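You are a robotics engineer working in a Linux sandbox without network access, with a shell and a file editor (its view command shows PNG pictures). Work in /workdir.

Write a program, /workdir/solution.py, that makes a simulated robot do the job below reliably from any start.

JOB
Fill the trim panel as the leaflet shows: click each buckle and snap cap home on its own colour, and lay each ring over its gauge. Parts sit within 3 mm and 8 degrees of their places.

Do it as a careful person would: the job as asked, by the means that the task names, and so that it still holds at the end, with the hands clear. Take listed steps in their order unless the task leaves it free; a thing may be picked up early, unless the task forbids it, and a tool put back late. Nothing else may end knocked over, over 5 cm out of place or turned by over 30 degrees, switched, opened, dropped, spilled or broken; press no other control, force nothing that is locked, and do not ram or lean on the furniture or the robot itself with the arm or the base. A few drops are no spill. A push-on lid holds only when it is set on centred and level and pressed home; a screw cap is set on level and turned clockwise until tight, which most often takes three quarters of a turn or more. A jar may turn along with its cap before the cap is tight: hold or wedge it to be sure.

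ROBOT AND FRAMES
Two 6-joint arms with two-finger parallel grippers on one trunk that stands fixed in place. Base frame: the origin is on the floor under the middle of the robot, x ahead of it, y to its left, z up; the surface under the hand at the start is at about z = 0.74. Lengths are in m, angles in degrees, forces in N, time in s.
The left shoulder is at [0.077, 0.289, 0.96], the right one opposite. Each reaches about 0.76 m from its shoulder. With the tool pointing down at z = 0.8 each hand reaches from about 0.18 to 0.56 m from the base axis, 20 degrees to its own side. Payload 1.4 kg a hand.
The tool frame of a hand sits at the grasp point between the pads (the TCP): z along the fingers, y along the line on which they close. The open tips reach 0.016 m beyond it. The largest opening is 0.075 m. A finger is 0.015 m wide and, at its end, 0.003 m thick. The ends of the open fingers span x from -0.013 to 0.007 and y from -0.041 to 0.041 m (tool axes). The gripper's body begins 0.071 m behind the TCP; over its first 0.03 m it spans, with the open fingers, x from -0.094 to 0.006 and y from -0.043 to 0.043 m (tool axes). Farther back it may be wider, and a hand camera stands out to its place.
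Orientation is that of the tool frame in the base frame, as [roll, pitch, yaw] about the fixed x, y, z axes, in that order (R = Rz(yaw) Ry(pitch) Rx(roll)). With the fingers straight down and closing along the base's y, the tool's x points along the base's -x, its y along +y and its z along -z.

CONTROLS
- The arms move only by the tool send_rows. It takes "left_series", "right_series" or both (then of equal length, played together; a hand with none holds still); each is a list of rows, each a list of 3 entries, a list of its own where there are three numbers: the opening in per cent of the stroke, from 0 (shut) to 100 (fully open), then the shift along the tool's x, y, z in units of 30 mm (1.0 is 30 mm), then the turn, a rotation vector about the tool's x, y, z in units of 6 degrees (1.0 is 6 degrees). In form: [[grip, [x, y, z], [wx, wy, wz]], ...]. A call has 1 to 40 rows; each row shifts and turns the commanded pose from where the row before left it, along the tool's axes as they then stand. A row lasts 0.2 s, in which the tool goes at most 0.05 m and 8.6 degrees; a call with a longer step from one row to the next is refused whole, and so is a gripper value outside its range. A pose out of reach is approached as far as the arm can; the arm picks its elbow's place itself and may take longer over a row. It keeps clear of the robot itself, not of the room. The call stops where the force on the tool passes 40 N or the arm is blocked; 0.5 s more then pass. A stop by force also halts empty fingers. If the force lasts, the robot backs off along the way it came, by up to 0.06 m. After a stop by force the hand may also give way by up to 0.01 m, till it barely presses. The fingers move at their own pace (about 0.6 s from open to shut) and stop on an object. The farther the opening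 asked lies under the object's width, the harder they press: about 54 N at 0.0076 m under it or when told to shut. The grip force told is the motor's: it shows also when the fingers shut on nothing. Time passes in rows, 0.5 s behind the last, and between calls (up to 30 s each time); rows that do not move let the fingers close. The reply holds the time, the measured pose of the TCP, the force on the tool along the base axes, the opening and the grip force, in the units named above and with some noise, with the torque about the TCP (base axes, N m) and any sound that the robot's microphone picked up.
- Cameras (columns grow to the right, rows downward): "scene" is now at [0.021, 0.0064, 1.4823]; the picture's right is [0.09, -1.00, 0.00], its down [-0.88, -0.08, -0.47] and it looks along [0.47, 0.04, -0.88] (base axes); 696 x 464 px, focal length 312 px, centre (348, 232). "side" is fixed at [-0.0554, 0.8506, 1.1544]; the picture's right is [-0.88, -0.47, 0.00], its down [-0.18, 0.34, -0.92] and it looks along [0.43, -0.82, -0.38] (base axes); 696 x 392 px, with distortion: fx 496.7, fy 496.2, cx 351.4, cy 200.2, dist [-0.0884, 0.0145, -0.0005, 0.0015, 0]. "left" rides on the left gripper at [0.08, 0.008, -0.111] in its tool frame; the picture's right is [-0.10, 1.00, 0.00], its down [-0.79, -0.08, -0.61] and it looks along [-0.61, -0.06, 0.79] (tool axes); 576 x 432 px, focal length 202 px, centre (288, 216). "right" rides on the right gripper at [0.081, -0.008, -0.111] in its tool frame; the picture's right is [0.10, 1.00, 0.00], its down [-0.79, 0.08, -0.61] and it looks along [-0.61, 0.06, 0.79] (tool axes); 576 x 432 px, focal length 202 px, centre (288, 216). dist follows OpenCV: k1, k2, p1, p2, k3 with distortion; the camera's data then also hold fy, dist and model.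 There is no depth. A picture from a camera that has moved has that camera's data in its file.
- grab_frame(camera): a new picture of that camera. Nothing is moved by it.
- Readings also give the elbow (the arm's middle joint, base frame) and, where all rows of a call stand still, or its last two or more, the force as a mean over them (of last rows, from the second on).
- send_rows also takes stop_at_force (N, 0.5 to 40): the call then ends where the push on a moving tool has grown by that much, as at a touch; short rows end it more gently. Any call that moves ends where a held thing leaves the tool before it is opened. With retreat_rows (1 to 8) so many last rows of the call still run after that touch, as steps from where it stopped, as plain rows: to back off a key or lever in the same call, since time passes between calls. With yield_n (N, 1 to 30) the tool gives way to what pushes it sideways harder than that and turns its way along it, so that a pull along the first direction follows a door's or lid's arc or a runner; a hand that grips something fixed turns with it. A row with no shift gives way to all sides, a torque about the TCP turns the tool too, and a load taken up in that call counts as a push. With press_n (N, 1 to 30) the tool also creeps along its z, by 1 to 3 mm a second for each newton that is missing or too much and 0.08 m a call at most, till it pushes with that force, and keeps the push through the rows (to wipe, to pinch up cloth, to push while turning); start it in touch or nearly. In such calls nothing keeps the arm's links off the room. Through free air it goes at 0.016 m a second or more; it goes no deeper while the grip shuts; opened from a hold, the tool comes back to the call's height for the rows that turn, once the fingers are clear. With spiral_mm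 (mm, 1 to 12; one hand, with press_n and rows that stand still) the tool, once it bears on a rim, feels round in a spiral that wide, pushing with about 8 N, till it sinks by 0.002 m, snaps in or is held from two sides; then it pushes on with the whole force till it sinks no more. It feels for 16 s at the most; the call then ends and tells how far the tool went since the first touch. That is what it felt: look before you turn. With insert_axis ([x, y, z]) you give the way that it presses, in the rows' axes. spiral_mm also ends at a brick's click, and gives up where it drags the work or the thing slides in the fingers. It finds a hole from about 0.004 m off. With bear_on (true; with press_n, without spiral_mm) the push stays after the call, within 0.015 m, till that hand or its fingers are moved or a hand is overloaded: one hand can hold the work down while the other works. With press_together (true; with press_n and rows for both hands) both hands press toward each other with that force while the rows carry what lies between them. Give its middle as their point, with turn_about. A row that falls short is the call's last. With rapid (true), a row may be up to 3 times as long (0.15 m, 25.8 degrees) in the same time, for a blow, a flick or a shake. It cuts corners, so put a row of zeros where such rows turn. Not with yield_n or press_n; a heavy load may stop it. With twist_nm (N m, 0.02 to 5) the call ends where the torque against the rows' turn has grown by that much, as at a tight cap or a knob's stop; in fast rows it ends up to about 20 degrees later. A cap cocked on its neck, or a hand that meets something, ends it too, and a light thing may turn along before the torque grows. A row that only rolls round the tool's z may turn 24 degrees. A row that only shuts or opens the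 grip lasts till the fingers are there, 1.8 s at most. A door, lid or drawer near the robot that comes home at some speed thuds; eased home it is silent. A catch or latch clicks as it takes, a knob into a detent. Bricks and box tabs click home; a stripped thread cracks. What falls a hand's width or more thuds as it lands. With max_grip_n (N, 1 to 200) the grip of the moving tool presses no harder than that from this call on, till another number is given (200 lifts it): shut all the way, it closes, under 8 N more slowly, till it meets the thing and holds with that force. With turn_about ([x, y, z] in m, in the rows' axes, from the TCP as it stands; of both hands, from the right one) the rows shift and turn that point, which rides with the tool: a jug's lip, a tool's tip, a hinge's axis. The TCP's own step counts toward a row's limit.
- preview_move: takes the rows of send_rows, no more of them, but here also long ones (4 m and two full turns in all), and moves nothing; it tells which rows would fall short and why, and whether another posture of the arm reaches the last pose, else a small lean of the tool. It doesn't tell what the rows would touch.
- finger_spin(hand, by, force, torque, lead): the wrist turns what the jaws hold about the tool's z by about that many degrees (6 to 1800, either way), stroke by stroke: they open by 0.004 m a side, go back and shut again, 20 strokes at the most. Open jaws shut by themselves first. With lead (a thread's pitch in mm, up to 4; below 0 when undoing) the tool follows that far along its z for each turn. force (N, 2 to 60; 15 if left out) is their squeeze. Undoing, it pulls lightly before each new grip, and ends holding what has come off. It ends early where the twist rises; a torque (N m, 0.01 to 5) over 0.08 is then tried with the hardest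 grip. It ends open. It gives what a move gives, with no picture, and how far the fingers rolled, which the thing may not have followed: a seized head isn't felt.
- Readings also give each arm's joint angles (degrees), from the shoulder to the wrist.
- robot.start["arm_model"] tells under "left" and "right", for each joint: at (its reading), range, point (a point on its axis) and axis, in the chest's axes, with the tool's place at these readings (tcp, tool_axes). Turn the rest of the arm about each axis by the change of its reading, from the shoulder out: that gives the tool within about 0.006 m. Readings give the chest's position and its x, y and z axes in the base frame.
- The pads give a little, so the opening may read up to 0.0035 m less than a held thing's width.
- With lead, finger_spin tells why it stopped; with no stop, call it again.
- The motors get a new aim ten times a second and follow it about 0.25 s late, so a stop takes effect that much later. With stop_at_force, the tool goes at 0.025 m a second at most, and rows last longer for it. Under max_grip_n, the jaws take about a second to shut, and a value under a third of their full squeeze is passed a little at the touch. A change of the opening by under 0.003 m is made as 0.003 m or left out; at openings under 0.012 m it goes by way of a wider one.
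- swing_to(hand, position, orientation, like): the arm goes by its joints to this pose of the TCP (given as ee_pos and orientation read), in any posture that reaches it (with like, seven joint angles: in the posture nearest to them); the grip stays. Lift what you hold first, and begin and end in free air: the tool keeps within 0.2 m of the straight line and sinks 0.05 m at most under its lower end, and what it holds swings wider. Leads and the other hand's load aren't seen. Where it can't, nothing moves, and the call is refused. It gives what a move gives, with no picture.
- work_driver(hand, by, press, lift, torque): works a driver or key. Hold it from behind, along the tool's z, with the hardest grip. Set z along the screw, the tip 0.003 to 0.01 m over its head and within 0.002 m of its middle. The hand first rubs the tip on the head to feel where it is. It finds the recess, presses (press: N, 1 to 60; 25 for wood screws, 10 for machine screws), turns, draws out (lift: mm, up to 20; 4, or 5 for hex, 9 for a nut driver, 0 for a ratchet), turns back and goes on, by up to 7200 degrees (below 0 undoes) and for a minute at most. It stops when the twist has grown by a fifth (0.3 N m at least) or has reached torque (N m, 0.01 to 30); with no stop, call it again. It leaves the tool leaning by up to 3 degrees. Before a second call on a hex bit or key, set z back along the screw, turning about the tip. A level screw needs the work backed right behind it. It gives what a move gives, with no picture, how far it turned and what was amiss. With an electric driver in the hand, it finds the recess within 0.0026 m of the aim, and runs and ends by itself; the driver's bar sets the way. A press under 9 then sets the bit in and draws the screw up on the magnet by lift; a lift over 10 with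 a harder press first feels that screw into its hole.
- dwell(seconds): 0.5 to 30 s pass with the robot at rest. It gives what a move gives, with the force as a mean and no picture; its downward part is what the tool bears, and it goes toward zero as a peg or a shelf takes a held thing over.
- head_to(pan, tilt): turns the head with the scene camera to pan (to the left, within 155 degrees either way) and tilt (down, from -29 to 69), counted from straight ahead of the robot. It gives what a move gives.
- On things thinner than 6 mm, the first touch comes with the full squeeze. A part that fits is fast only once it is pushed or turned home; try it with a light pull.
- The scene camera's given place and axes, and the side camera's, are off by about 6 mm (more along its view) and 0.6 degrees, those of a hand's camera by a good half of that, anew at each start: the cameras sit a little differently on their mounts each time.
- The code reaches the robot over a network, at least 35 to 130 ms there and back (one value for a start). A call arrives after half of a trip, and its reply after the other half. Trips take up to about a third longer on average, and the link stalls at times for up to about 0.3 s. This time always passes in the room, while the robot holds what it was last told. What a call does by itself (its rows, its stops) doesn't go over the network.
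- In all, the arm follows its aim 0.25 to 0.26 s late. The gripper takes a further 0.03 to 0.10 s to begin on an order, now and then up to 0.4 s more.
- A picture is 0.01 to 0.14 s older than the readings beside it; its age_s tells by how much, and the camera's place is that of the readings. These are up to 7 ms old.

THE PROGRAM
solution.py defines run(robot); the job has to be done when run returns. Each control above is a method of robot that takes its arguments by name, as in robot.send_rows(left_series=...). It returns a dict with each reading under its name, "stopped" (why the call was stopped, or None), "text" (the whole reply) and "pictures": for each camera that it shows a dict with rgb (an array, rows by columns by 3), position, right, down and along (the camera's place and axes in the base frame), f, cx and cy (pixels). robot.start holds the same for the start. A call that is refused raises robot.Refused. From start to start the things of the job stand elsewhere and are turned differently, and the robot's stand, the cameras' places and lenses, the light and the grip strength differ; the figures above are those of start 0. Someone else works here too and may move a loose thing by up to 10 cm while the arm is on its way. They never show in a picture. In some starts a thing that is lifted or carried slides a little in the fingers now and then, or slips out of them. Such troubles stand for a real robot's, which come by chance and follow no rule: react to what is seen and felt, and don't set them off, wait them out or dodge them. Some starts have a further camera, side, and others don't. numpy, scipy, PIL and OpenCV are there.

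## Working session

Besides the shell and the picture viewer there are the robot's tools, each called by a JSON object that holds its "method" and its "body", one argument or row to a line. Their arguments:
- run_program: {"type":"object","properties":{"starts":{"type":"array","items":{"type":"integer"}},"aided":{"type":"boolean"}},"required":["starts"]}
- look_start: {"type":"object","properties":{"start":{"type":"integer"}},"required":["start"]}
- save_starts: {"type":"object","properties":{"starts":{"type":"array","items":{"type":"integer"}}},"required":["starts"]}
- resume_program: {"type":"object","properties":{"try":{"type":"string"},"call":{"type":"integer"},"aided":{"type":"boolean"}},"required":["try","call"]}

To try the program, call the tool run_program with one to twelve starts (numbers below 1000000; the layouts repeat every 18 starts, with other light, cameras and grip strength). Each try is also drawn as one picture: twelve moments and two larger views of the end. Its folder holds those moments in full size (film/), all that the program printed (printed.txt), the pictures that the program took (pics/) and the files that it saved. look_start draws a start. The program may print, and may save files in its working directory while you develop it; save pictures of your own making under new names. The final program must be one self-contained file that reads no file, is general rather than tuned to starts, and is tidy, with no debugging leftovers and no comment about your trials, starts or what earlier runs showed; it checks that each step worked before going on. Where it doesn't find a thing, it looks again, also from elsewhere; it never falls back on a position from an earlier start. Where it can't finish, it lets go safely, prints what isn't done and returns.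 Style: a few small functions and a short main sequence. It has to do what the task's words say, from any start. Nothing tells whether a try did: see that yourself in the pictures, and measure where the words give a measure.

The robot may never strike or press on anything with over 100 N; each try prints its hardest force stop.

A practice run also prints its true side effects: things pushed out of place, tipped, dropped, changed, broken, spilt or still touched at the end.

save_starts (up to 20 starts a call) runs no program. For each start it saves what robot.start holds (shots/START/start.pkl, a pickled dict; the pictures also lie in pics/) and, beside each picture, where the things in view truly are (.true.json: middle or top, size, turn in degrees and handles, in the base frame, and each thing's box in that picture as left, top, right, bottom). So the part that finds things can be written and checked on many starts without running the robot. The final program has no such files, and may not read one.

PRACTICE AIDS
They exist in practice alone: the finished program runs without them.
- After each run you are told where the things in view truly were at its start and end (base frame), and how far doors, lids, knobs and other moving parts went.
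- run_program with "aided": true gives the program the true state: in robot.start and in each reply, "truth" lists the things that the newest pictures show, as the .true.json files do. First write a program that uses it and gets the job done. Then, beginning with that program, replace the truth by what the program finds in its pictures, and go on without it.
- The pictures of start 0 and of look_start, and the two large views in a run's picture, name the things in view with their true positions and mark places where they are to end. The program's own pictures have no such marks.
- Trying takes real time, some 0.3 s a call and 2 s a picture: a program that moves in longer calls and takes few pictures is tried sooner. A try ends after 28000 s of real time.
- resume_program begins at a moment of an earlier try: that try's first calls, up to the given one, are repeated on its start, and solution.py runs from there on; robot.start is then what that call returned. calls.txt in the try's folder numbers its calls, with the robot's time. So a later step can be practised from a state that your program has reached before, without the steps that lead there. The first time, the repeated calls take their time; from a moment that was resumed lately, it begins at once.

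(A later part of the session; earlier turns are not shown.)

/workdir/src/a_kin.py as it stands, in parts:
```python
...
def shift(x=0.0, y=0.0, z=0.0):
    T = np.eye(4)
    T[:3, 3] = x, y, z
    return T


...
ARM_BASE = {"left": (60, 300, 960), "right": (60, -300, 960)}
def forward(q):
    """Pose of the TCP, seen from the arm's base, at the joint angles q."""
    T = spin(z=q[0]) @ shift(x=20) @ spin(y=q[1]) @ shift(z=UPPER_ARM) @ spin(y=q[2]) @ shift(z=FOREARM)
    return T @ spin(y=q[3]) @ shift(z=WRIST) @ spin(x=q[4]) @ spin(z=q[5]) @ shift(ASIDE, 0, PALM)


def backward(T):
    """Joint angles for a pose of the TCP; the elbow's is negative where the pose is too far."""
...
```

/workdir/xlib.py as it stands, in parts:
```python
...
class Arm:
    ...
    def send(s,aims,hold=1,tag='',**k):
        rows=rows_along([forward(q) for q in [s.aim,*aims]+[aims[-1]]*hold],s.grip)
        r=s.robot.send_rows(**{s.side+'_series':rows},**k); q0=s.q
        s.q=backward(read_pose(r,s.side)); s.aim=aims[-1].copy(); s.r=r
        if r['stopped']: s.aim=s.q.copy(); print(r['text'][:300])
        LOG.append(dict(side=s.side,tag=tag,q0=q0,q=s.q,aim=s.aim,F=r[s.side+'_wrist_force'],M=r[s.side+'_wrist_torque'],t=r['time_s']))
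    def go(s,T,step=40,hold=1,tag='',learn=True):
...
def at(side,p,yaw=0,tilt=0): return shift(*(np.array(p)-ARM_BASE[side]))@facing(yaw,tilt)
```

```bash
cd /workdir && cat runs/009_start0/printed.txt | grep -v truly | cut -c1-100 | awk 'NR<=64 || (NR>97 && NR<=162)'
```

```text
swing [ 0.02 -0.82  0.79 -0.2   0.09  0.02] [552.12 109.53 828.37] time_s: 5.7
left_ee_pos: [0.5535, 0.1091, 0.8251]
left_orientation: [-177.4, 25.
2  0.25 [-0.07  0.77 -0.44  0.21 -0.09  0.04] lead 0.69 [5.49, -1.93, 0.11]
2  0.50 [-0.09  0.76 -0.4   0.17 -0.1   0.02] lead 0.90 [6.26, -1.83, 0.24]
2  0.75 [-0.07  0.81  0.2   0.23 -0.05  0.07] lead 0.55 [5.34, -1.87, -0.11]
2  1.00 [-0.1   0.7   0.5   0.13 -0.08  0.04] lead 0.50 [6.87, -2.54, -0.19]
2  1.25 [-0.08  0.84  0.48  0.31 -0.13 -0.02] lead 0.77 [3.27, -1.04, -0.29]
2  1.50 [-0.07  0.66  1.22  0.06 -0.06 -0.  ] lead 0.28 [7.21, -2.09, -0.22]
2  1.75 [-0.07  0.73  1.19  0.31 -0.08  0.01] lead 0.56 [2.69, -0.9, -0.43]
2  2.00 [-0.08  0.67  1.54  0.13 -0.09  0.01] lead 0.46 [6.78, -2.62, -0.33]
2  2.25 [-0.08  0.72  1.8   0.22 -0.13  0.02] lead 0.45 [5.16, -2.09, -0.14]
2  2.50 [-0.07  0.68  1.87  0.19 -0.13  0.03] lead 0.63 [6.89, -2.26, 0.47]
2  2.75 [-0.04  0.62  2.44  0.08 -0.05  0.07] lead 0.31 [5.15, -1.94, -0.27]
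2  3.00 [-0.04  0.64  2.71  0.09 -0.11 -0.01] lead 0.29 [4.62, -2.25, -0.09]
2  2.50 [-0.07  0.65  2.63  0.16 -0.09  0.06] lead -0.13 [5.18, -2.29, -0.38]
2  2.00 [-0.05  0.68  2.55  0.21 -0.08  0.08] lead -0.55 [-2.95, 0.67, -2.1]
2  1.50 [-0.05  0.72  2.45  0.28 -0.12 -0.02] lead -0.95 [-1.77, 0.08, -2.04]
2  1.00 [-0.03  0.65  2.2   0.19 -0.08 -0.02] lead -1.20 [-3.52, 1.35, -1.97]
2  0.50 [-0.07  0.63  1.51  0.21 -0.09  0.02] lead -1.01 [-2.63, 0.95, -1.7]
2  0.00 [-0.02  0.56  1.6   0.08 -0.06  0.06] lead -1.60 [-3.1, 0.99, -2.21]
2 -0.25 [-0.05  0.59  0.92  0.12 -0.12  0.01] lead -1.17 [-3.05, 0.85, -1.93]
2 -0.50 [-0.07  0.63  0.81  0.2  -0.13 -0.02] lead -1.31 [-1.33, 0.48, -1.71]
2 -0.75 [-0.04  0.59  0.71  0.13 -0.1   0.01] lead -1.46 [-3.84, 1.2, -1.99]
2 -1.00 [-0.04  0.71  0.13  0.29 -0.08 -0.  ] lead -1.13 [-4.15, 1.24, -2.47]
2 -1.25 [-0.03  0.63  0.18  0.12 -0.05 -0.  ] lead -1.43 [-4.13, 1.48, -2.47]
2 -1.50 [-0.02  0.62 -0.45  0.16 -0.1  -0.02] lead -1.05 [-4.12, 1.18, -2.07]
2 -1.75 [ 0.04  0.6  -0.88  0.11 -0.03  0.02] lead -0.87 [-4.47, 1.8, -2.41]
2 -2.00 [ 0.06  0.65 -1.04  0.22 -0.02  0.04] lead -0.96 [-2.97, 0.86, -1.86]
2 -2.25 [ 0.02  0.59 -1.    0.14 -0.03 -0.01] lead -1.25 [-2.28, 0.73, -2.13]
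2 -2.50 [-0.02  0.62 -1.45  0.25 -0.12 -0.05] lead -1.05 [-4.82, 1.61, -2.14]
2 -2.75 [-0.05  0.57 -1.4   0.15 -0.08  0.01] lead -1.35 [-2.63, 0.73, -2.03]
2 -3.00 [-0.    0.56 -2.01  0.17 -0.11  0.02] lead -0.99 [-4.75, 1.73, -2.14]
2  0.00 [-0.05  0.51  0.38  0.05 -0.02  0.08] lead -0.38 [7.61, -3.06, 0.04]
1  0.25 [ 0.    0.6   0.24  0.2  -0.05  0.03] lead -0.35 [1.89, -0.81, -0.62]
1  0.50 [-0.02  0.6   0.26  0.17 -0.06  0.01] lead -0.10 [4.17, -1.82, 0.26]
1  0.75 [-0.07  0.6   0.29  0.15 -0.04  0.06] lead 0.15 [-1.86, 0.55, -0.33]
1  1.00 [-0.05  0.58  0.33  0.12 -0.07 -0.02] lead 0.42 [-0.72, -0.15, 0.1]
1  1.25 [-0.06  0.59  0.33  0.11 -0.08 -0.03] lead 0.66 [1.57, -0.8, 0.75]
1  1.50 [ 0.04  0.62  0.36  0.06 -0.04  0.06] lead 0.88 [-2.8, 0.73, 0.81]
1  1.75 [ 0.01  0.6   0.43  0.01 -0.05  0.04] lead 1.15 [-0.96, 0.43, 1.13]
1  2.00 [-0.09  0.68  0.27  0.18 -0.06  0.04] lead 1.32 [-6.11, 2.47, 0.8]
1  2.25 [-0.04  0.69  0.29  0.16 -0.07 -0.  ] lead 1.56 [-3.33, 0.97, 1.72]
1  2.50 [-0.04  0.68  0.35  0.1  -0.08 -0.  ] lead 1.82 [-0.38, 0.04, 2.32]
1  2.75 [-0.02  0.79  0.33  0.11 -0.07  0.02] lead 1.96 [-3.77, 1.06, 2.06]
1  3.00 [0.04 1.11 0.31 0.12 0.02 0.08] lead 1.89 [-2.81, 0.88, 2.44]
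1  2.50 [-0.03  1.11  0.34  0.08 -0.11  0.02] lead 1.39 [-5.57, 1.69, 1.43]
1  2.00 [-0.01  1.14  0.24  0.16  0.    0.04] lead 0.86 [-2.65, 0.93, 1.13]
1  1.50 [-0.05  1.02  0.43 -0.02 -0.1   0.  ] lead 0.48 [0.43, -0.19, 0.35]
1  1.00 [0.02 1.05 0.33 0.06 0.02 0.06] lead -0.05 [0.57, -0.59, 0.33]
1  0.50 [-0.01  0.99  0.32  0.12 -0.09  0.04] lead -0.49 [2.33, -0.63, -0.63]
1  0.00 [-0.04  1.    0.25  0.18 -0.1   0.01] lead -1.00 [-1.69, 0.3, -1.53]
1 -0.25 [-0.03  0.89  0.35  0.1  -0.09  0.01] lead -1.14 [0.45, -0.42, -2.29]
1 -0.50 [ 0.05  0.89  0.3   0.15  0.   -0.01] lead -1.39 [2.89, -0.96, -2.05]
1 -0.75 [-0.04  0.78  0.44  0.01 -0.08  0.01] lead -1.53 [6.04, -2.31, -1.62]
1 -1.00 [-0.01  0.86  0.27  0.1  -0.07  0.03] lead -1.86 [3.39, -1.24, -2.39]
1 -1.25 [ 0.    0.91  0.11  0.21 -0.07  0.04] lead -2.16 [0.19, 0.29, -3.27]
1 -1.50 [-0.06  0.71  0.27  0.15 -0.08 -0.02] lead -2.21 [4.64, -1.56, -2.78]
1 -1.75 [ 0.03  0.34  0.13  0.17 -0.    0.05] lead -2.09 [6.62, -2.49, -2.24]
1 -2.00 [-0.02  0.34  0.07  0.23 -0.02 -0.01] lead -2.34 [3.15, -0.8, -2.78]
1 -2.25 [ 0.05 -0.35  0.38 -0.   -0.04  0.03] lead -1.90 [5.02, -1.78, -2.84]
1 -2.50 [ 0.03 -0.32  0.29  0.06 -0.05  0.02] lead -2.18 [2.44, -1.33, -3.05]
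1 -2.75 [-0.07 -0.66  0.21  0.07 -0.11 -0.  ] lead -2.09 [5.12, -1.75, -2.53]
1 -3.00 [-0.02 -1.13  0.05  0.21 -0.05  0.02] lead -1.87 [6.06, -2.41, -2.04]
left_ee_pos: [0.6391, 0.0777, 0.8877]
left_orientation: [-179.0, 3
2  0.25 [-0.03 -0.23 -0.    0.1  -0.02 -0.07] lead 0.25 [0.69, -0.21, 0.28]
2  0.50 [-0.04 -0.06  0.17  0.35 -0.13 -0.12] lead 0.33 [6.45, -2.26, 1.93]
2  0.75 [-0.02 -0.19  1.93 -0.27 -0.07 -0.11] lead -1.18 [1.56, -0.54, 0.3]
2  1.00 [-0.03 -0.19  1.9  -0.24 -0.01 -0.04] lead -0.90 [2.54, -1.11, 0.32]
2  1.25 [-0.01 -0.17  1.9  -0.25  0.   -0.02] lead -0.65 [-2.82, 0.69, -1.16]
2  1.50 [-0.03 -0.19  1.93 -0.27 -0.01 -0.04] lead -0.43 [-2.85, 0.93, -0.72]
2  1.75 [-0.07 -0.23  2.01 -0.31 -0.03 -0.07] lead -0.26 [6.9, -2.2, 1.68]
2  2.00 [-0.   -0.08  1.73 -0.08 -0.07 -0.1 ] lead 0.27 [-0.62, 0.19, -0.23]
2  2.25 [-0.07 -0.15  1.87 -0.14 -0.04 -0.07] lead 0.38 [6.5, -2.09, 1.67]
2  2.50 [-0.03 -0.17  2.12 -0.18 -0.04 -0.03] lead 0.38 [-1.8, 0.4, 0.09]
2  2.75 [-0.02 -0.23  2.26 -0.27 -0.09 -0.1 ] lead 0.49 [5.07, -1.67, 1.72]
2  3.00 [-0.02 -0.24  2.8  -0.29 -0.04 -0.07] lead 0.20 [4.1, -1.72, 1.06]
2  2.50 [-0.03 -0.23  2.77 -0.28 -0.04 -0.07] lead -0.27 [0.86, -0.3, 0.31]
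2  2.00 [-0.01 -0.21  2.75 -0.26 -0.03 -0.06] lead -0.75 [-7.01, 2.61, -1.56]
2  1.50 [ 0.01 -0.15  2.25 -0.13  0.   -0.06] lead -0.75 [-8.17, 2.64, -1.76]
2  1.00 [ 0.03 -0.13  2.15 -0.04  0.02 -0.05] lead -1.15 [2.36, -0.98, 0.25]
2  0.50 [-0.08 -0.04  2.01  0.01 -0.09 -0.05] lead -1.51 [-1.68, 0.61, -0.92]
2  0.00 [ 0.03 -0.18  1.   -0.15 -0.01 -0.05] lead -1.00 [-4.4, 1.59, -1.52]
2 -0.25 [-0.07 -0.16  1.   -0.18 -0.07 -0.13] lead -1.25 [-1.58, 0.93, -0.62]
2 -0.50 [-0.01 -0.12  0.87 -0.09 -0.03 -0.08] lead -1.37 [-3.8, 1.45, -1.25]
2 -0.75 [-0.03 -0.02 -0.74  0.01 -0.06 -0.12] lead -0.01 [-5.83, 2.27, -1.03]
2 -1.00 [-0.01  0.05 -0.86  0.07 -0.05 -0.1 ] lead -0.14 [-8.57, 3.01, -2.13]
2 -1.25 [-0.01  0.06 -0.95  0.15 -0.05 -0.1 ] lead -0.30 [-3.97, 1.27, -0.69]
2 -1.50 [ 0.02  0.13 -1.11  0.24 -0.03 -0.07] lead -0.39 [-6.93, 2.22, -1.96]
2 -1.75 [ 0.03 -0.08 -0.75 -0.01 -0.01 -0.07] lead -1.00 [1.87, -0.38, 0.56]
2 -2.00 [-0.02 -0.04 -0.82  0.02 -0.05 -0.11] lead -1.18 [-2.2, 1.09, -0.94]
2 -2.25 [-0.04 -0.11 -0.8  -0.04 -0.09 -0.05] lead -1.45 [-0.18, 0.39, -0.43]
2 -2.50 [-0.04 -0.04 -0.96  0.05 -0.09 -0.06] lead -1.54 [-7.52, 2.46, -2.61]
2 -2.75 [ 0.06  0.1  -1.51  0.27  0.03 -0.07] lead -1.24 [-7.74, 2.51, -2.32]
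2 -3.00 [ 0.02 -0.1  -1.84 -0.02 -0.07 -0.08] lead -1.16 [-7.2, 2.55, -2.13]
2  0.00 [-0.02 -0.05 -0.31  0.02 -0.09 -0.08] lead 0.31 [4.11, -1.46, 1.14]
1  0.25 [-0.01 -0.    0.01  0.06 -0.02 -0.05] lead 0.25 [5.41, -1.93, 1.47]
1  0.50 [-0.03 -0.07  0.21 -0.08 -0.09 -0.14] lead 0.57 [3.03, -1.05, 1.73]
1  0.75 [-0.01 -0.1   0.4  -0.04 -0.   -0.11] lead 0.85 [4.83, -1.64, 2.29]
1  1.00 [-0.07 -0.12  0.52 -0.15 -0.07 -0.07] lead 1.12 [-6.81, 2.4, -0.3]
1  1.25 [-0.05  0.09  0.08  0.19 -0.07 -0.05] lead 1.16 [-6.53, 2.31, -0.17]
1  1.50 [-0.05  0.04  0.2   0.12 -0.07 -0.05] lead 1.46 [0.61, -0.16, 1.88]
1  1.75 [-0.06 -0.01  0.88 -0.21 -0.   -0.04] lead 1.76 [1.18, -0.03, 2.2]
1  2.00 [-0.01  0.16  0.56  0.04 -0.04 -0.07] lead 1.84 [-2.54, 0.84, 1.97]
1  2.25 [ 0.03  0.67  0.96 -0.26 -0.03 -0.09] lead 1.58 [-10.26, 3.52, -0.52]
1  2.50 [ 0.    1.03  0.6   0.03 -0.07 -0.09] lead 1.47 [-13.23, 4.62, -0.84]
1  2.75 [ 0.04  1.21  0.81 -0.15 -0.07 -0.05] lead 1.54 [-13.19, 4.72, -0.99]
1  3.00 [ 0.02  1.18  0.89 -0.2  -0.08 -0.06] lead 1.82 [-7.38, 2.72, 0.4]
1  2.50 [ 0.02  1.25  0.72 -0.1  -0.08 -0.06] lead 1.25 [-9.21, 3.18, -0.99]
1  2.00 [ 0.01  1.12  0.94 -0.29 -0.07 -0.07] lead 0.88 [-4.75, 1.73, 0.13]
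1  1.50 [ 0.    1.39 -0.34  0.33  0.01 -0.03] lead 0.11 [-9.25, 2.9, -1.44]
1  1.00 [ 0.02  1.22 -0.36  0.32  0.04 -0.02] lead -0.22 [-8.09, 3.08, -1.56]
1  0.50 [ 0.06  1.24 -0.49  0.42  0.   -0.07] lead -0.74 [3.7, -1.54, 0.21]
1  0.00 [ 0.02  1.    0.08  0.09  0.04 -0.03] lead -1.00 [9.29, -3.55, 0.82]
1 -0.25 [ 0.01  1.27 -0.5   0.51  0.03 -0.03] lead -1.52 [1.48, -0.53, -1.5]
1 -0.50 [-0.03  1.07 -0.14  0.23 -0.09 -0.06] lead -1.57 [1.69, -0.69, -1.4]
1 -0.75 [ 0.06  1.25 -0.57  0.5   0.   -0.07] lead -2.00 [-1.93, 0.43, -2.62]
1 -1.00 [ 0.04  1.04 -0.22  0.25  0.   -0.1 ] lead -2.04 [10.02, -3.58, -0.18]
1 -1.25 [ 0.08  1.07 -0.32  0.33  0.03 -0.06] lead -2.32 [3.37, -1.34, -2.15]
1 -1.50 [-0.07  0.9  -0.09  0.15 -0.1  -0.11] lead -2.40 [5.49, -1.66, -2.03]
1 -1.75 [-0.01  0.86 -0.09  0.2  -0.06 -0.06] lead -2.61 [3.96, -1.18, -2.55]
1 -2.00 [ 0.04  0.37 -0.44  0.44  0.02 -0.06] lead -2.37 [9.66, -3.62, -0.68]
1 -2.25 [-0.02 -0.14 -0.3   0.3  -0.01 -0.06] lead -2.11 [12.45, -4.58, -0.02]
1 -2.50 [ 0.01 -0.1  -0.39  0.35 -0.05 -0.12] lead -2.40 [5.98, -2.4, -1.41]
1 -2.75 [-0.07 -0.49 -0.21  0.25 -0.11 -0.12] lead -2.26 [11.27, -3.96, -0.07]
1 -3.00 [-0.06 -0.31 -0.83  0.5  -0.03 -0.05] lead -2.69 [-1.45, 0.5, -3.31]
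1  0.00 [ 0.   -0.29 -0.57  0.33  0.04 -0.07] lead 0.29 [1.86, -0.72, 0.71]
3  0.25 [-0.02 -0.36 -0.4   0.22 -0.01 -0.01] lead 0.03 [-0.45, 0.11, 0.8]
```

```bash
cd /workdir && cat > x2.py <<'E'
from scipy.spatial.transform import Rotation as Rot
def run(robot):
    L,R=Arm(robot,'left'),Arm(robot,'right'); rng=np.random.default_rng(0)
    R.go(at('right',[280,-420,960]),learn=False)
    q0=np.array([0,60,30,55,0,0.]); T=forward(q0)
    L.go(T,learn=False)
    r=robot.swing_to(hand='left',position=((T[:3,3]+ARM_BASE['left'])/1000).tolist(),orientation=Rot.from_matrix(T[:3,:3]).as_euler('xyz',degrees=True).tolist())
    L.aim=q0.copy()
    def show(tag):
        j=np.array(L.r['left_joint angles'])[[0,1,3,4,5,6]]*[-1,1,1,1,-1,-1]+[0,0,-13.76,13.76,90,0]
        print(tag,j-q0,'aim',L.aim-q0,L.r['left_mean force'],L.r['left_wrist_torque'])
    for i in range(4): L.send([q0],hold=2); show('still')
    for d in list(np.arange(.15,2,.15))+list(np.arange(1.8,-2,-.15)):
        L.send([backward(shift(x=d)@T)],hold=2); show('x %5.2f'%d)
    for k in range(3):
      for d in ([0,.8,0,0,0,0],[0,-.8,0,0,0,0],[0,0,0,0,0,3]):
        L.send([q0+d],hold=2); show('away')
        L.send([q0],hold=2); show('back')
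E
cat src/a_kin.py xlib.py x2.py > solution.py
```

```text
(no output)
```

{"method": "run_program", "body": {
  "starts": [0],
  "aided": true
}}

```text
start 0: the program ran to its end; ended at 78 s after 64 calls; force stops 0; side effects: none; picture: runs/010_start0/film.png
truly, at the start (base frame, m): round ring middle [0.421, -0.311, 0.757], turned -83.0 degrees; d-shaped ring middle [0.328, -0.234, 0.757], turned -83.0 degrees; square ring middle [0.492, -0.214, 0.757], turned -83.0 degrees; triangle ring middle [0.343, -0.321, 0.757], turned -83.0 degrees; oval ring middle [0.41, -0.224, 0.757], turned -83.0 degrees; buckle tongue middle [0.41, 0.45, 0.746], turned -113.0 degrees; buckle tongue middle [0.313, 0.313, 0.746], turned -83.0 degrees; buckle tongue middle [0.557, 0.334, 0.746], turned -100.0 degrees; buckle tongue middle [0.479, 0.321, 0.746], turned -66.0 degrees; buckle tongue middle [0.317, 0.404, 0.746], turned -71.0 degrees; buckle tongue middle [0.39, 0.312, 0.746], turned -82.0 degrees; snap cap middle [0.276, 0.076, 0.745], turned -66.0 degrees; snap cap middle [0.281, -0.132, 0.745], turned 90.0 degrees; snap cap middle [0.425, -0.396, 0.745], turned 27.0 degrees; snap cap middle [0.283, 0.128, 0.745], turned 146.0 degrees; snap cap middle [0.314, 0.016, 0.745], turned 164.0 degrees
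truly, at the end (base frame, m): round ring middle [0.421, -0.311, 0.757], turned -83.0 degrees; d-shaped ring middle [0.328, -0.234, 0.757], turned -83.0 degrees; square ring middle [0.492, -0.214, 0.757], turned -83.0 degrees; triangle ring middle [0.343, -0.321, 0.757], turned -83.0 degrees; oval ring middle [0.41, -0.224, 0.757], turned -83.0 degrees; buckle tongue middle [0.41, 0.45, 0.746], turned -113.0 degrees; buckle tongue middle [0.313, 0.313, 0.746], turned -83.0 degrees; buckle tongue middle [0.557, 0.334, 0.746], turned -100.0 degrees; buckle tongue middle [0.479, 0.321, 0.746], turned -66.0 degrees; buckle tongue middle [0.317, 0.404, 0.746], turned -71.0 degrees; buckle tongue middle [0.39, 0.312, 0.746], turned -82.0 degrees; snap cap middle [0.276, 0.076, 0.745], turned -66.0 degrees; snap cap middle [0.281, -0.132, 0.745], turned 90.0 degrees; snap cap middle [0.425, -0.396, 0.745], turned 27.0 degrees; snap cap middle [0.283, 0.128, 0.745], turned 146.0 degrees; snap cap middle [0.314, 0.016, 0.745], turned 164.0 degrees

x -1.50 [ 0.1   0.8   0.14  0.56 -0.1   0.1 ] aim [ 0.   -0.64  1.22 -0.58 -0.    0.  ] [11.83, -0.17, 1.08] [0.03, 0.1, 0.01]
x -1.65 [ 0.1   0.8   0.14  0.56 -0.1   0.1 ] aim [ 0.   -0.7   1.34 -0.63 -0.    0.  ] [12.06, 0.18, 1.19] [0.04, 0.09, 0.0]
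x -1.80 [ 0.1   0.8   0.14  0.56 -0.1   0.1 ] aim [ 0.   -0.76  1.45 -0.69 -0.    0.  ] [11.83, 0.06, 0.75] [0.04, 0.12, -0.02]
x -1.95 [ 0.1   0.8   0.24  0.56 -0.1   0.1 ] aim [ 0.   -0.83  1.57 -0.75 -0.    0.  ] [11.85, -0.32, 1.02] [0.05, 0.1, 0.0]
away [ 0.    0.9   0.04  0.56 -0.2   0.1 ] aim [0.  0.8 0.  0.  0.  0. ] [-3.22, 0.05, -0.63] [-0.01, -0.01, 0.04]
back [ 0.1   0.8   0.14  0.46 -0.1   0.1 ] aim [0. 0. 0. 0. 0. 0.] [2.92, -0.33, -0.35] [0.02, 0.05, 0.03]
away [ 0.1   0.8   0.04  0.46 -0.1   0.1 ] aim [ 0.  -0.8  0.   0.   0.   0. ] [2.45, 0.02, -1.64] [0.08, -0.03, 0.03]
back [ 0.1   0.8   0.14  0.46 -0.1   0.1 ] aim [0. 0. 0. 0. 0. 0.] [4.9, -0.02, -0.49] [0.02, 0.07, 0.03]
away [ 0.    0.8   0.04  0.46 -0.2   2.5 ] aim [0. 0. 0. 0. 0. 3.] [-2.27, -0.2, -1.36] [-0.01, -0.01, 0.05]
back [ 0.    0.9  -0.86  0.56 -0.2   0.7 ] aim [0. 0. 0. 0. 0. 0.] [-8.43, 0.21, -2.48] [0.03, -0.03, -0.06]
away [ 0.    0.8  -0.66  0.46 -0.2   0.5 ] aim [0.  0.8 0.  0.  0.  0. ] [2.21, -0.08, 0.7] [0.05, 0.06, -0.03]
back [ 0.    0.8  -0.76  0.56 -0.2   0.5 ] aim [0. 0. 0. 0. 0. 0.] [-0.52, -0.16, -0.66] [0.04, -0.01, -0.04]
away [ 0.1   0.8  -0.66  0.46 -0.1   0.5 ] aim [ 0.  -0.8  0.   0.   0.   0. ] [5.75, 0.18, -0.56] [0.04, 0.03, 0.01]
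back [ 0.1   0.8  -0.66  0.46 -0.2   0.4 ] aim [0. 0. 0. 0. 0. 0.] [2.13, 0.05, -0.61] [0.03, -0.01, -0.03]
away [ 0.1   0.9  -0.86  0.56 -0.1   2.5 ] aim [0. 0. 0. 0. 0. 3.] [-7.54, -0.01, -2.11] [-0.03, -0.03, 0.04]
back [ 0.    0.8  -0.76  0.46 -0.2   0.6 ] aim [0. 0. 0. 0. 0. 0.] [2.69, 0.06, -0.28] [0.02, -0.01, -0.04]
away [ 0.    0.8  -0.66  0.46 -0.2   0.5 ] aim [0.  0.8 0.  0.  0.  0. ] [5.01, 0.44, 1.45] [0.06, 0.06, -0.03]
back [ 0.    0.8  -0.76  0.56 -0.2   0.4 ] aim [0. 0. 0. 0. 0. 0.] [-4.45, 0.21, -1.16] [0.02, -0.01, -0.06]
away [ 0.1   0.7  -0.76  0.46 -0.1   0.4 ] aim [ 0.  -0.8  0.   0.   0.   0. ] [2.85, -0.2, -0.96] [0.03, 0.03, -0.04]
back [ 0.1   0.8  -0.66  0.46 -0.1   0.4 ] aim [0. 0. 0. 0. 0. 0.] [4.4, -0.09, 0.16] [0.0, 0.03, -0.03]
away [ 0.1   0.8  -0.86  0.56 -0.1   2.4 ] aim [0. 0. 0. 0. 0. 3.] [-5.83, -0.08, -1.22] [0.01, -0.05, 0.11]
back [ 0.    0.8  -0.76  0.56 -0.1   0.7 ] aim [0. 0. 0. 0. 0. 0.] [0.5, 0.36, -0.57] [0.06, -0.05, -0.01]
```

```bash
cd /workdir && cat runs/010_start0/printed.txt | grep -v truly | head -42
```

```text
still [ 0.1   1.1  -0.76  0.96 -0.2   0.2 ] aim [0. 0. 0. 0. 0. 0.] [9.34, 0.21, 0.74] [0.07, 0.11, 0.0]
still [ 0.1   1.1  -0.76  0.96 -0.2   0.2 ] aim [0. 0. 0. 0. 0. 0.] [8.54, -0.03, 0.64] [0.05, 0.12, -0.01]
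still [ 0.1   1.1  -0.66  0.96 -0.2   0.2 ] aim [0. 0. 0. 0. 0. 0.] [8.44, 0.1, 0.57] [0.07, 0.07, -0.03]
still [ 0.1   1.1  -0.66  0.96 -0.2   0.2 ] aim [0. 0. 0. 0. 0. 0.] [8.45, -0.02, 0.81] [0.02, 0.06, -0.01]
x  0.15 [ 0.1   1.1  -0.66  0.96 -0.2   0.2 ] aim [ 0.    0.07 -0.12  0.06 -0.    0.  ] [8.35, 0.2, 0.86] [0.06, 0.08, -0.01]
x  0.30 [ 0.1   1.1  -0.66  0.96 -0.2   0.1 ] aim [ 0.    0.13 -0.25  0.12 -0.    0.  ] [8.33, -0.09, 0.76] [0.03, 0.07, 0.0]
x  0.45 [ 0.1   1.1  -0.66  0.96 -0.2   0.2 ] aim [ 0.    0.2  -0.37  0.18 -0.    0.  ] [6.86, -0.09, 0.19] [0.04, 0.05, 0.02]
x  0.60 [ 0.1   1.1  -0.66  0.96 -0.2   0.2 ] aim [ 0.    0.26 -0.5   0.24 -0.    0.  ] [7.17, -0.35, 0.03] [0.08, 0.04, -0.01]
x  0.75 [ 0.1   1.1  -0.66  0.96 -0.2   0.2 ] aim [ 0.    0.33 -0.63  0.3  -0.    0.  ] [6.83, -0.15, 0.37] [0.04, 0.08, 0.0]
x  0.90 [ 0.1   1.1  -0.66  0.96 -0.2   0.1 ] aim [ 0.    0.4  -0.75  0.36 -0.    0.  ] [-0.26, 0.11, -0.8] [0.01, 0.04, 0.03]
x  1.05 [ 0.1   1.1  -0.76  0.96 -0.2   0.1 ] aim [ 0.    0.46 -0.88  0.42 -0.    0.  ] [-0.84, 0.26, -0.84] [0.06, 0.02, 0.0]
x  1.20 [ 0.1   1.1  -0.66  0.96 -0.2   0.2 ] aim [ 0.    0.53 -1.01  0.48 -0.    0.  ] [0.04, 0.09, -1.03] [0.04, 0.05, 0.0]
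x  1.35 [ 0.1   1.1  -0.76  0.96 -0.2   0.1 ] aim [ 0.    0.6  -1.14  0.54 -0.    0.  ] [-0.77, 0.2, -0.89] [0.04, 0.04, 0.0]
x  1.50 [ 0.1   1.1  -0.76  0.96 -0.2   0.1 ] aim [ 0.    0.66 -1.27  0.6  -0.    0.  ] [-1.16, 0.09, -1.56] [0.04, 0.03, 0.04]
x  1.65 [ 0.1   1.1  -0.76  0.96 -0.2   0.1 ] aim [ 0.    0.73 -1.4   0.67 -0.    0.  ] [-0.86, 0.01, -1.08] [0.05, 0.04, -0.03]
x  1.80 [ 0.1   1.1  -0.76  0.96 -0.2   0.1 ] aim [ 0.    0.8  -1.53  0.73 -0.    0.  ] [-1.06, 0.0, -0.79] [0.07, 0.07, -0.02]
x  1.95 [ 0.1   1.1  -0.76  0.96 -0.2   0.1 ] aim [ 0.    0.87 -1.66  0.79 -0.    0.  ] [-1.38, 0.12, -0.7] [0.02, 0.02, -0.01]
x  1.80 [ 0.1   1.1  -0.76  0.96 -0.2   0.1 ] aim [ 0.    0.8  -1.53  0.73 -0.    0.  ] [-0.67, 0.04, -1.0] [0.0, 0.07, 0.0]
x  1.65 [ 0.1   1.1  -0.76  0.96 -0.2   0.1 ] aim [ 0.    0.73 -1.4   0.67 -0.    0.  ] [-0.79, 0.15, -0.7] [0.08, 0.05, 0.03]
x  1.50 [ 0.1   1.1  -0.76  0.96 -0.2   0.1 ] aim [ 0.    0.66 -1.27  0.6  -0.    0.  ] [-0.99, 0.14, -0.71] [0.02, 0.07, 0.0]
x  1.35 [ 0.1   1.1  -0.86  0.96 -0.2   0.1 ] aim [ 0.    0.6  -1.14  0.54 -0.    0.  ] [-0.88, 0.05, -0.95] [0.04, 0.05, -0.01]
x  1.20 [ 0.1   1.1  -0.86  0.96 -0.1   0.1 ] aim [ 0.    0.53 -1.01  0.48 -0.    0.  ] [-0.81, -0.02, -0.39] [0.01, 0.04, -0.01]
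x  1.05 [ 0.1   1.1  -0.86  0.96 -0.1   0.1 ] aim [ 0.    0.46 -0.88  0.42 -0.    0.  ] [-0.65, -0.17, -0.72] [0.03, 0.02, 0.01]
x  0.90 [ 0.1   1.1  -0.86  0.96 -0.1   0.1 ] aim [ 0.    0.4  -0.75  0.36 -0.    0.  ] [-0.7, -0.01, -0.58] [0.03, 0.02, -0.01]
x  0.75 [ 0.1   1.   -0.86  0.96 -0.1   0.1 ] aim [ 0.    0.33 -0.63  0.3  -0.    0.  ] [-0.57, -0.14, -0.67] [0.04, 0.04, 0.0]
x  0.60 [ 0.1   1.   -0.86  0.96 -0.1   0.1 ] aim [ 0.    0.26 -0.5   0.24 -0.    0.  ] [1.84, 0.15, -0.11] [0.02, 0.03, 0.0]
x  0.45 [ 0.1   1.   -0.86  0.96 -0.1   0.1 ] aim [ 0.    0.2  -0.37  0.18 -0.    0.  ] [1.8, 0.15, -0.42] [0.01, 0.02, 0.02]
x  0.30 [ 0.1   1.   -0.86  0.96 -0.1   0.1 ] aim [ 0.    0.13 -0.25  0.12 -0.    0.  ] [2.06, 0.18, -0.3] [0.05, 0.0, -0.01]
x  0.15 [ 0.1   1.   -0.86  0.96 -0.1   0.1 ] aim [ 0.    0.07 -0.12  0.06 -0.    0.  ] [2.23, -0.03, -0.18] [0.02, 0.07, 0.02]
x  0.00 [ 0.1   1.   -0.86  0.96 -0.1   0.1 ] aim [ 0. -0.  0.  0. -0.  0.] [1.59, -0.31, -0.01] [0.01, 0.04, -0.02]
x -0.15 [ 0.1   1.   -0.76  0.86 -0.1   0.1 ] aim [ 0.   -0.06  0.12 -0.06 -0.    0.  ] [8.84, 0.18, 1.15] [0.04, 0.1, 0.02]
x -0.30 [ 0.1   0.9  -0.76  0.86 -0.1   0.1 ] aim [ 0.   -0.13  0.25 -0.12 -0.    0.  ] [8.62, -0.11, 1.26] [0.05, 0.1, 0.02]
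x -0.45 [ 0.1   0.9  -0.76  0.86 -0.1   0.1 ] aim [ 0.   -0.19  0.37 -0.18 -0.    0.  ] [8.51, 0.23, 1.28] [0.04, 0.08, 0.0]
x -0.60 [ 0.    0.9  -0.06  0.56 -0.1   0.1 ] aim [ 0.   -0.26  0.49 -0.23 -0.    0.  ] [11.63, 0.23, 1.05] [0.07, 0.12, -0.01]
x -0.75 [ 0.    0.9  -0.06  0.56 -0.1   0.1 ] aim [ 0.   -0.32  0.61 -0.29 -0.    0.  ] [11.14, 0.18, 0.98] [0.03, 0.08, 0.01]
x -0.90 [ 0.    0.9  -0.06  0.56 -0.1   0.1 ] aim [ 0.   -0.39  0.74 -0.35 -0.    0.  ] [11.02, -0.02, 1.33] [0.03, 0.1, 0.0]
x -1.05 [ 0.1   0.9  -0.06  0.56 -0.1   0.1 ] aim [ 0.   -0.45  0.86 -0.41 -0.    0.  ] [6.6, 0.09, 0.04] [0.0, 0.09, 0.0]
x -1.20 [ 0.1   0.9  -0.06  0.56 -0.1   0.1 ] aim [ 0.   -0.51  0.98 -0.46 -0.    0.  ] [6.71, 0.03, 0.28] [0.03, 0.04, -0.01]
x -1.35 [ 0.1   0.9  -0.06  0.56 -0.1   0.1 ] aim [ 0.   -0.58  1.1  -0.52 -0.    0.  ] [6.71, -0.22, 0.22] [0.0, 0.07, 0.0]
x -1.50 [ 0.1   0.8   0.14  0.56 -0.1   0.1 ] aim [ 0.   -0.64  1.22 -0.58 -0.    0.  ] [11.83, -0.17, 1.08] [0.03, 0.1, 0.01]
x -1.65 [ 0.1   0.8   0.14  0.56 -0.1   0.1 ] aim [ 0.   -0.7   1.34 -0.63 -0.    0.  ] [12.06, 0.18, 1.19] [0.04, 0.09, 0.0]
x -1.80 [ 0.1   0.8   0.14  0.56 -0.1   0.1 ] aim [ 0.   -0.76  1.45 -0.69 -0.    0.  ] [11.83, 0.06, 0.75] [0.04, 0.12, -0.02]
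```

```bash
cd /workdir && cat > x2.py <<'E'
from scipy.spatial.transform import Rotation as Rot
def run(robot):
    L,R=Arm(robot,'left'),Arm(robot,'right'); rng=np.random.default_rng(0)
    R.go(at('right',[280,-420,960]),learn=False)
    q0=np.array([0,52,50,55,0,0.]); T=forward(q0)
    L.go(T,learn=False)
    r=robot.swing_to(hand='left',position=((T[:3,3]+ARM_BASE['left'])/1000).tolist(),orientation=Rot.from_matrix(T[:3,:3]).as_euler('xyz',degrees=True).tolist())
    L.aim=q0.copy(); out=[]
    J=lambda: np.array(L.r['left_joint angles'])[[0,1,3,4,5,6]]*[-1,1,1,1,-1,-1]+[0,0,-13.76,13.76,90,0]
    L.send([q0],hold=2); q1=J()+[0,0,-.3,0,0,0]
    for mode in range(4):
        for i in range(45):
            q=q1+rng.uniform(-1,1,6)*[.2,.9,.3,.2,.2,.2]
            if mode==1: q=q1+rng.uniform(-1,1,6)*[0,.9,0,0,0,0]
            path=[q] if mode<2 else [q+[0,.4,0,0,0,0],q-[0,.4,0,0,0,0]]*2+[q] if mode==2 else [q+[0,0,0,0,0,1],q-[0,0,0,0,0,1]]*2+[q]
            L.send(path,hold=3); out.append((mode,q,J(),L.r['left_mean force'],L.r['left_wrist_torque']))
    pickle.dump(out,open('log.pkl','wb'))
E
cat src/a_kin.py xlib.py x2.py > solution.py
```

```text
(no output)
```

{"method": "run_program", "body": {
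  "starts": [0],
  "aided": true
}}

```text
start 0: the program ran to its end; ended at 325 s after 184 calls; force stops 0; side effects: none; picture: runs/011_start0/film.png
truly, at the start (base frame, m): round ring middle [0.421, -0.311, 0.757], turned -83.0 degrees; d-shaped ring middle [0.328, -0.234, 0.757], turned -83.0 degrees; square ring middle [0.492, -0.214, 0.757], turned -83.0 degrees; triangle ring middle [0.343, -0.321, 0.757], turned -83.0 degrees; oval ring middle [0.41, -0.224, 0.757], turned -83.0 degrees; buckle tongue middle [0.41, 0.45, 0.746], turned -113.0 degrees; buckle tongue middle [0.313, 0.313, 0.746], turned -83.0 degrees; buckle tongue middle [0.557, 0.334, 0.746], turned -100.0 degrees; buckle tongue middle [0.479, 0.321, 0.746], turned -66.0 degrees; buckle tongue middle [0.317, 0.404, 0.746], turned -71.0 degrees; buckle tongue middle [0.39, 0.312, 0.746], turned -82.0 degrees; snap cap middle [0.276, 0.076, 0.745], turned -66.0 degrees; snap cap middle [0.281, -0.132, 0.745], turned 90.0 degrees; snap cap middle [0.425, -0.396, 0.745], turned 27.0 degrees; snap cap middle [0.283, 0.128, 0.745], turned 146.0 degrees; snap cap middle [0.314, 0.016, 0.745], turned 164.0 degrees
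truly, at the end (base frame, m): round ring middle [0.421, -0.311, 0.757], turned -83.0 degrees; d-shaped ring middle [0.328, -0.234, 0.757], turned -83.0 degrees; square ring middle [0.492, -0.214, 0.757], turned -83.0 degrees; triangle ring middle [0.343, -0.321, 0.757], turned -83.0 degrees; oval ring middle [0.41, -0.224, 0.757], turned -83.0 degrees; buckle tongue middle [0.41, 0.45, 0.746], turned -113.0 degrees; buckle tongue middle [0.313, 0.313, 0.746], turned -83.0 degrees; buckle tongue middle [0.557, 0.334, 0.746], turned -100.0 degrees; buckle tongue middle [0.479, 0.321, 0.746], turned -66.0 degrees; buckle tongue middle [0.317, 0.404, 0.746], turned -71.0 degrees; buckle tongue middle [0.39, 0.312, 0.746], turned -82.0 degrees; snap cap middle [0.276, 0.076, 0.745], turned -66.0 degrees; snap cap middle [0.281, -0.132, 0.745], turned 90.0 degrees; snap cap middle [0.425, -0.396, 0.745], turned 27.0 degrees; snap cap middle [0.283, 0.128, 0.745], turned 146.0 degrees; snap cap middle [0.314, 0.016, 0.745], turned 164.0 degrees
```

```bash
cd /workdir && cat > t.py <<'E'
from solution import *
O=pickle.load(open('runs/011_start0/log.pkl','rb'))
m=np.array([o[0] for o in O]); A,Q,F,M=[np.array([o[k] for o in O]) for k in(1,2,3,4)]
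P=np.array([forward(a)[:3,3]+ARM_BASE['left'] for a in A])
for mode in range(4):
    i=np.where(m==mode)[0]; i=i[i>0]
    print('mode',mode,'q range',Q[i].min(0),Q[i].max(0))
    for name,X in(('lead',(A-Q)[i]),('lead+prev',np.c_[(A-Q)[i],(A[i-1]-A[i])[:,1:4]]),('lead+round',np.c_[(A-Q)[i],np.round(P[i])-P[i]])):
        X=np.c_[X,np.ones(len(i))]; c=np.linalg.lstsq(X,F[i],rcond=None)[0]
        print(name,'res',(F[i]-X@c).std(0),'of',F[i].std(0)); print(c.T[[0,2]])
i=np.where(m==1)[0]
for k in i[np.argsort(A[i,1])]: print('%.2f %.2f'%(A[k,1],A[k,1]-A[k-1,1]),P[k],Q[k,1:4],F[k])
E
python3 t.py
```

```text
mode 0 q range [-0.1  52.7  49.04 55.16 -0.2   0.1 ] [ 0.1  52.9  49.34 55.26 -0.1   0.2 ]
lead res [2.66 0.14 0.42] of [2.98 0.14 0.72]
[[-1.26 -1.56  5.12 -2.92  3.34  3.91 -1.07]
 [ 0.65  1.09  1.24 -0.69 -0.28  0.48 -0.01]]
lead+prev res [2.26 0.13 0.38] of [2.98 0.14 0.72]
[[ 3.62 -3.61  1.96 -1.4  -3.48  0.04 -2.27 -3.69  1.84 -0.62]
 [ 1.23  0.83  1.07 -0.32 -1.04  0.01 -0.29 -0.28  0.39  0.07]]
lead+round res [2.52 0.13 0.41] of [2.98 0.14 0.72]
[[ 1.54 -1.59  6.03 -1.06  2.28  2.97 -0.63 -2.95  1.94 -0.52]
 [ 1.05  1.12  1.36 -0.59 -0.5   0.38 -0.08 -0.34  0.02  0.04]]
mode 1 q range [-0.1  52.7  48.84 55.16 -0.2   0.1 ] [ 0.1  52.9  49.14 55.36 -0.2   0.1 ]
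lead res [2.59 0.15 0.42] of [3.11 0.16 0.6 ]
[[15.35 -3.08 -5.83 58.85  0.55  0.    5.5 ]
 [ 4.35  0.88 -0.74  8.23  0.08  0.    0.79]]
lead+prev res [2.57 0.15 0.42] of [3.11 0.16 0.6 ]
[[ 14.04  -3.53  -4.62  54.44   0.48   0.    -0.59   1.72 -10.72   4.83]
 [  4.37   0.96  -0.52   8.96   0.09   0.     0.09   0.17  -1.03   0.85]]
lead+round res [2.56 0.14 0.41] of [3.11 0.16 0.6 ]
[[13.91 -3.14 -4.64 61.08  0.49 -0.    0.3  -1.81 -1.42  4.93]
 [ 4.02  0.85 -0.57  8.43  0.07 -0.    0.24 -0.26 -0.29  0.71]]
mode 2 q range [-0.2  52.6  48.94 55.36 -0.2   0.1 ] [ 0.1  52.8  49.14 55.56 -0.1   0.2 ]
lead res [2.38 0.15 0.45] of [2.91 0.17 0.59]
[[ 2.14 -3.8  -3.16  1.73 -4.22  0.59  2.27]
 [ 0.    0.9   0.45  0.16 -0.69  0.46 -0.08]]
lead+prev res [2.22 0.14 0.45] of [2.91 0.17 0.59]
[[-1.75 -3.41 -7.02  0.32 -1.51 -0.13  0.42 -4.12 -1.87  1.79]
 [-0.31  0.93  0.56 -0.32 -0.68  0.44  0.01  0.04 -0.42 -0.19]]
lead+round res [2.34 0.14 0.44] of [2.91 0.17 0.59]
[[ 2.34 -3.83 -3.21  1.91 -3.56  0.21 -1.35  0.12 -0.54  2.2 ]
 [ 0.06  0.88  0.56  0.2  -0.76  0.46 -0.27  0.03  0.24 -0.06]]
mode 3 q range [-0.1  52.   49.04 54.86 -0.2   0.1 ] [ 0.3  52.6  50.94 55.56  0.    0.4 ]
lead res [2.46 0.19 0.36] of [2.84 0.2  0.63]
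[[-6.89 -2.01  1.21  2.37 -1.16 -4.68  3.19]
 [-0.57  1.11  0.68  0.07 -0.02 -0.68 -0.16]]
lead+prev res [2.45 0.19 0.35] of [2.84 0.2  0.63]
[[-6.71 -2.31  1.26  3.1  -1.76 -4.06 -0.18 -0.52  1.32  3.51]
 [-0.4   1.07  0.65  0.28 -0.19 -0.33 -0.01 -0.31  0.42 -0.07]]
lead+round res [2.38 0.18 0.35] of [2.84 0.2  0.63]
[[-4.81 -1.79  1.11  2.82  0.83 -5.27 -2.16  0.56 -1.23  3.39]
 [-0.25  1.14  0.67  0.15  0.28 -0.78 -0.35  0.06 -0.18 -0.13]]
51.82 -0.33 [592.7  300.37 838.21] [52.7  48.94 55.26] [ 5.09 -0.05 -0.23]
51.85 -0.07 [592.63 300.37 837.91] [52.8  48.84 55.26] [ 4.1   0.09 -0.13]
51.93 -0.55 [592.47 300.37 837.25] [52.8  48.84 55.26] [-2.85  0.29 -1.39]
51.94 -1.05 [592.46 300.37 837.19] [52.7  48.94 55.36] [-2.99  0.01 -1.2 ]
51.94 -0.28 [592.45 300.37 837.17] [52.8  48.94 55.26] [ 2.58  0.09 -0.82]
51.96 -1.32 [592.41 300.37 837.  ] [52.8  48.94 55.26] [ 0.44  0.36 -0.77]
51.96 0.10 [592.41 300.37 836.99] [52.7  48.84 55.26] [ 5.27 -0.03 -0.31]
51.97 -0.59 [592.39 300.37 836.89] [52.8  49.04 55.26] [ 1.41 -0.15 -0.84]
52.10 -0.47 [592.11 300.37 835.76] [52.8  48.84 55.26] [ 2.    0.16 -0.98]
52.15 -0.23 [591.99 300.37 835.23] [52.8  48.94 55.26] [ 1.51 -0.09 -0.56]
52.21 -0.65 [591.87 300.37 834.76] [52.8  48.94 55.26] [-2.07 -0.13 -0.87]
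52.22 -0.15 [591.85 300.37 834.68] [52.8  48.84 55.26] [-2.3  0.1 -1. ]
52.37 -0.30 [591.52 300.37 833.32] [52.8  48.94 55.26] [ 1.3  -0.23 -0.24]
52.38 -0.17 [591.49 300.37 833.2 ] [52.8  48.94 55.26] [ 1.73  0.   -0.39]
52.39 -1.19 [591.48 300.37 833.16] [52.8  48.94 55.26] [2.87 0.1  0.31]
52.39 -0.20 [591.47 300.37 833.12] [52.8  49.04 55.26] [-1.42 -0.15 -0.91]
52.48 -0.16 [591.27 300.37 832.34] [52.8  48.84 55.26] [-0.72  0.08 -0.59]
52.50 -0.82 [591.23 300.37 832.17] [52.8  48.94 55.26] [ 2.35  0.08 -0.06]
52.55 0.61 [591.11 300.37 831.69] [52.8  48.84 55.26] [ 0.49 -0.09 -0.39]
52.56 0.01 [591.08 300.37 831.58] [52.8  49.14 55.26] [ 2.44  0.2  -0.05]
52.57 -0.53 [591.07 300.37 831.53] [52.8  48.84 55.26] [-1.29  0.05 -0.34]
52.58 0.63 [591.04 300.37 831.4 ] [52.8  48.84 55.26] [ 0.81  0.07 -0.12]
52.59 -0.26 [591.02 300.37 831.34] [52.8  49.04 55.26] [-4.71  0.29 -1.2 ]
52.64 0.54 [590.92 300.37 830.93] [52.8  48.84 55.26] [-0.09  0.07 -0.47]
52.67 -0.23 [590.84 300.37 830.63] [52.8  48.94 55.26] [-1.16 -0.25 -0.05]
52.67 -0.52 [590.84 300.37 830.61] [52.9  48.84 55.26] [-5.09 -0.05 -0.92]
52.80 0.41 [590.54 300.37 829.45] [52.8  49.04 55.26] [-3.53 -0.29 -0.31]
52.82 -0.09 [590.5  300.37 829.3 ] [52.8  48.94 55.26] [ 4.57 -0.39  0.87]
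52.84 -0.43 [590.46 300.37 829.13] [52.8  48.94 55.26] [-0.63 -0.1  -0.02]
52.85 0.88 [590.43 300.37 829.03] [52.8  49.04 55.26] [-3.57 -0.01 -0.82]
52.85 -0.73 [590.43 300.37 829.  ] [52.8  48.94 55.26] [-3.94 -0.09 -0.44]
52.85 0.65 [590.42 300.37 828.99] [52.8  48.94 55.26] [-0.1   0.08 -0.25]
52.86 0.90 [590.42 300.37 828.98] [52.8  48.94 55.26] [-2.37 -0.03 -0.28]
52.88 0.29 [590.38 300.37 828.8 ] [52.8  48.94 55.26] [ 4.83 -0.07  0.88]
52.90 0.06 [590.31 300.37 828.56] [52.8  48.94 55.26] [-0.32 -0.01 -0.17]
52.91 0.03 [590.3  300.37 828.5 ] [52.8  48.94 55.26] [4.73 0.18 1.1 ]
52.98 1.16 [590.13 300.37 827.83] [52.8  49.04 55.16] [4.91 0.03 0.92]
53.10 0.72 [589.86 300.37 826.82] [52.9  48.84 55.26] [-2.14 -0.03  0.04]
53.15 0.29 [589.75 300.37 826.37] [52.8  49.04 55.26] [ 0.46 -0.2   0.64]
53.19 0.52 [589.64 300.37 825.98] [52.9  48.84 55.26] [-5.44  0.17 -0.15]
53.27 0.77 [589.46 300.37 825.31] [52.9  48.94 55.26] [-2.44  0.    0.13]
53.28 0.13 [589.44 300.37 825.2 ] [52.9  48.94 55.26] [-5.97  0.27 -0.13]
53.31 0.46 [589.36 300.37 824.89] [52.9  48.94 55.26] [-3.62  0.18  0.07]
53.58 0.76 [588.73 300.37 822.56] [52.8  48.94 55.26] [-4.23  0.12  0.43]
53.59 0.78 [588.71 300.37 822.48] [52.8  49.04 55.26] [-1.59  0.02  0.8 ]
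```

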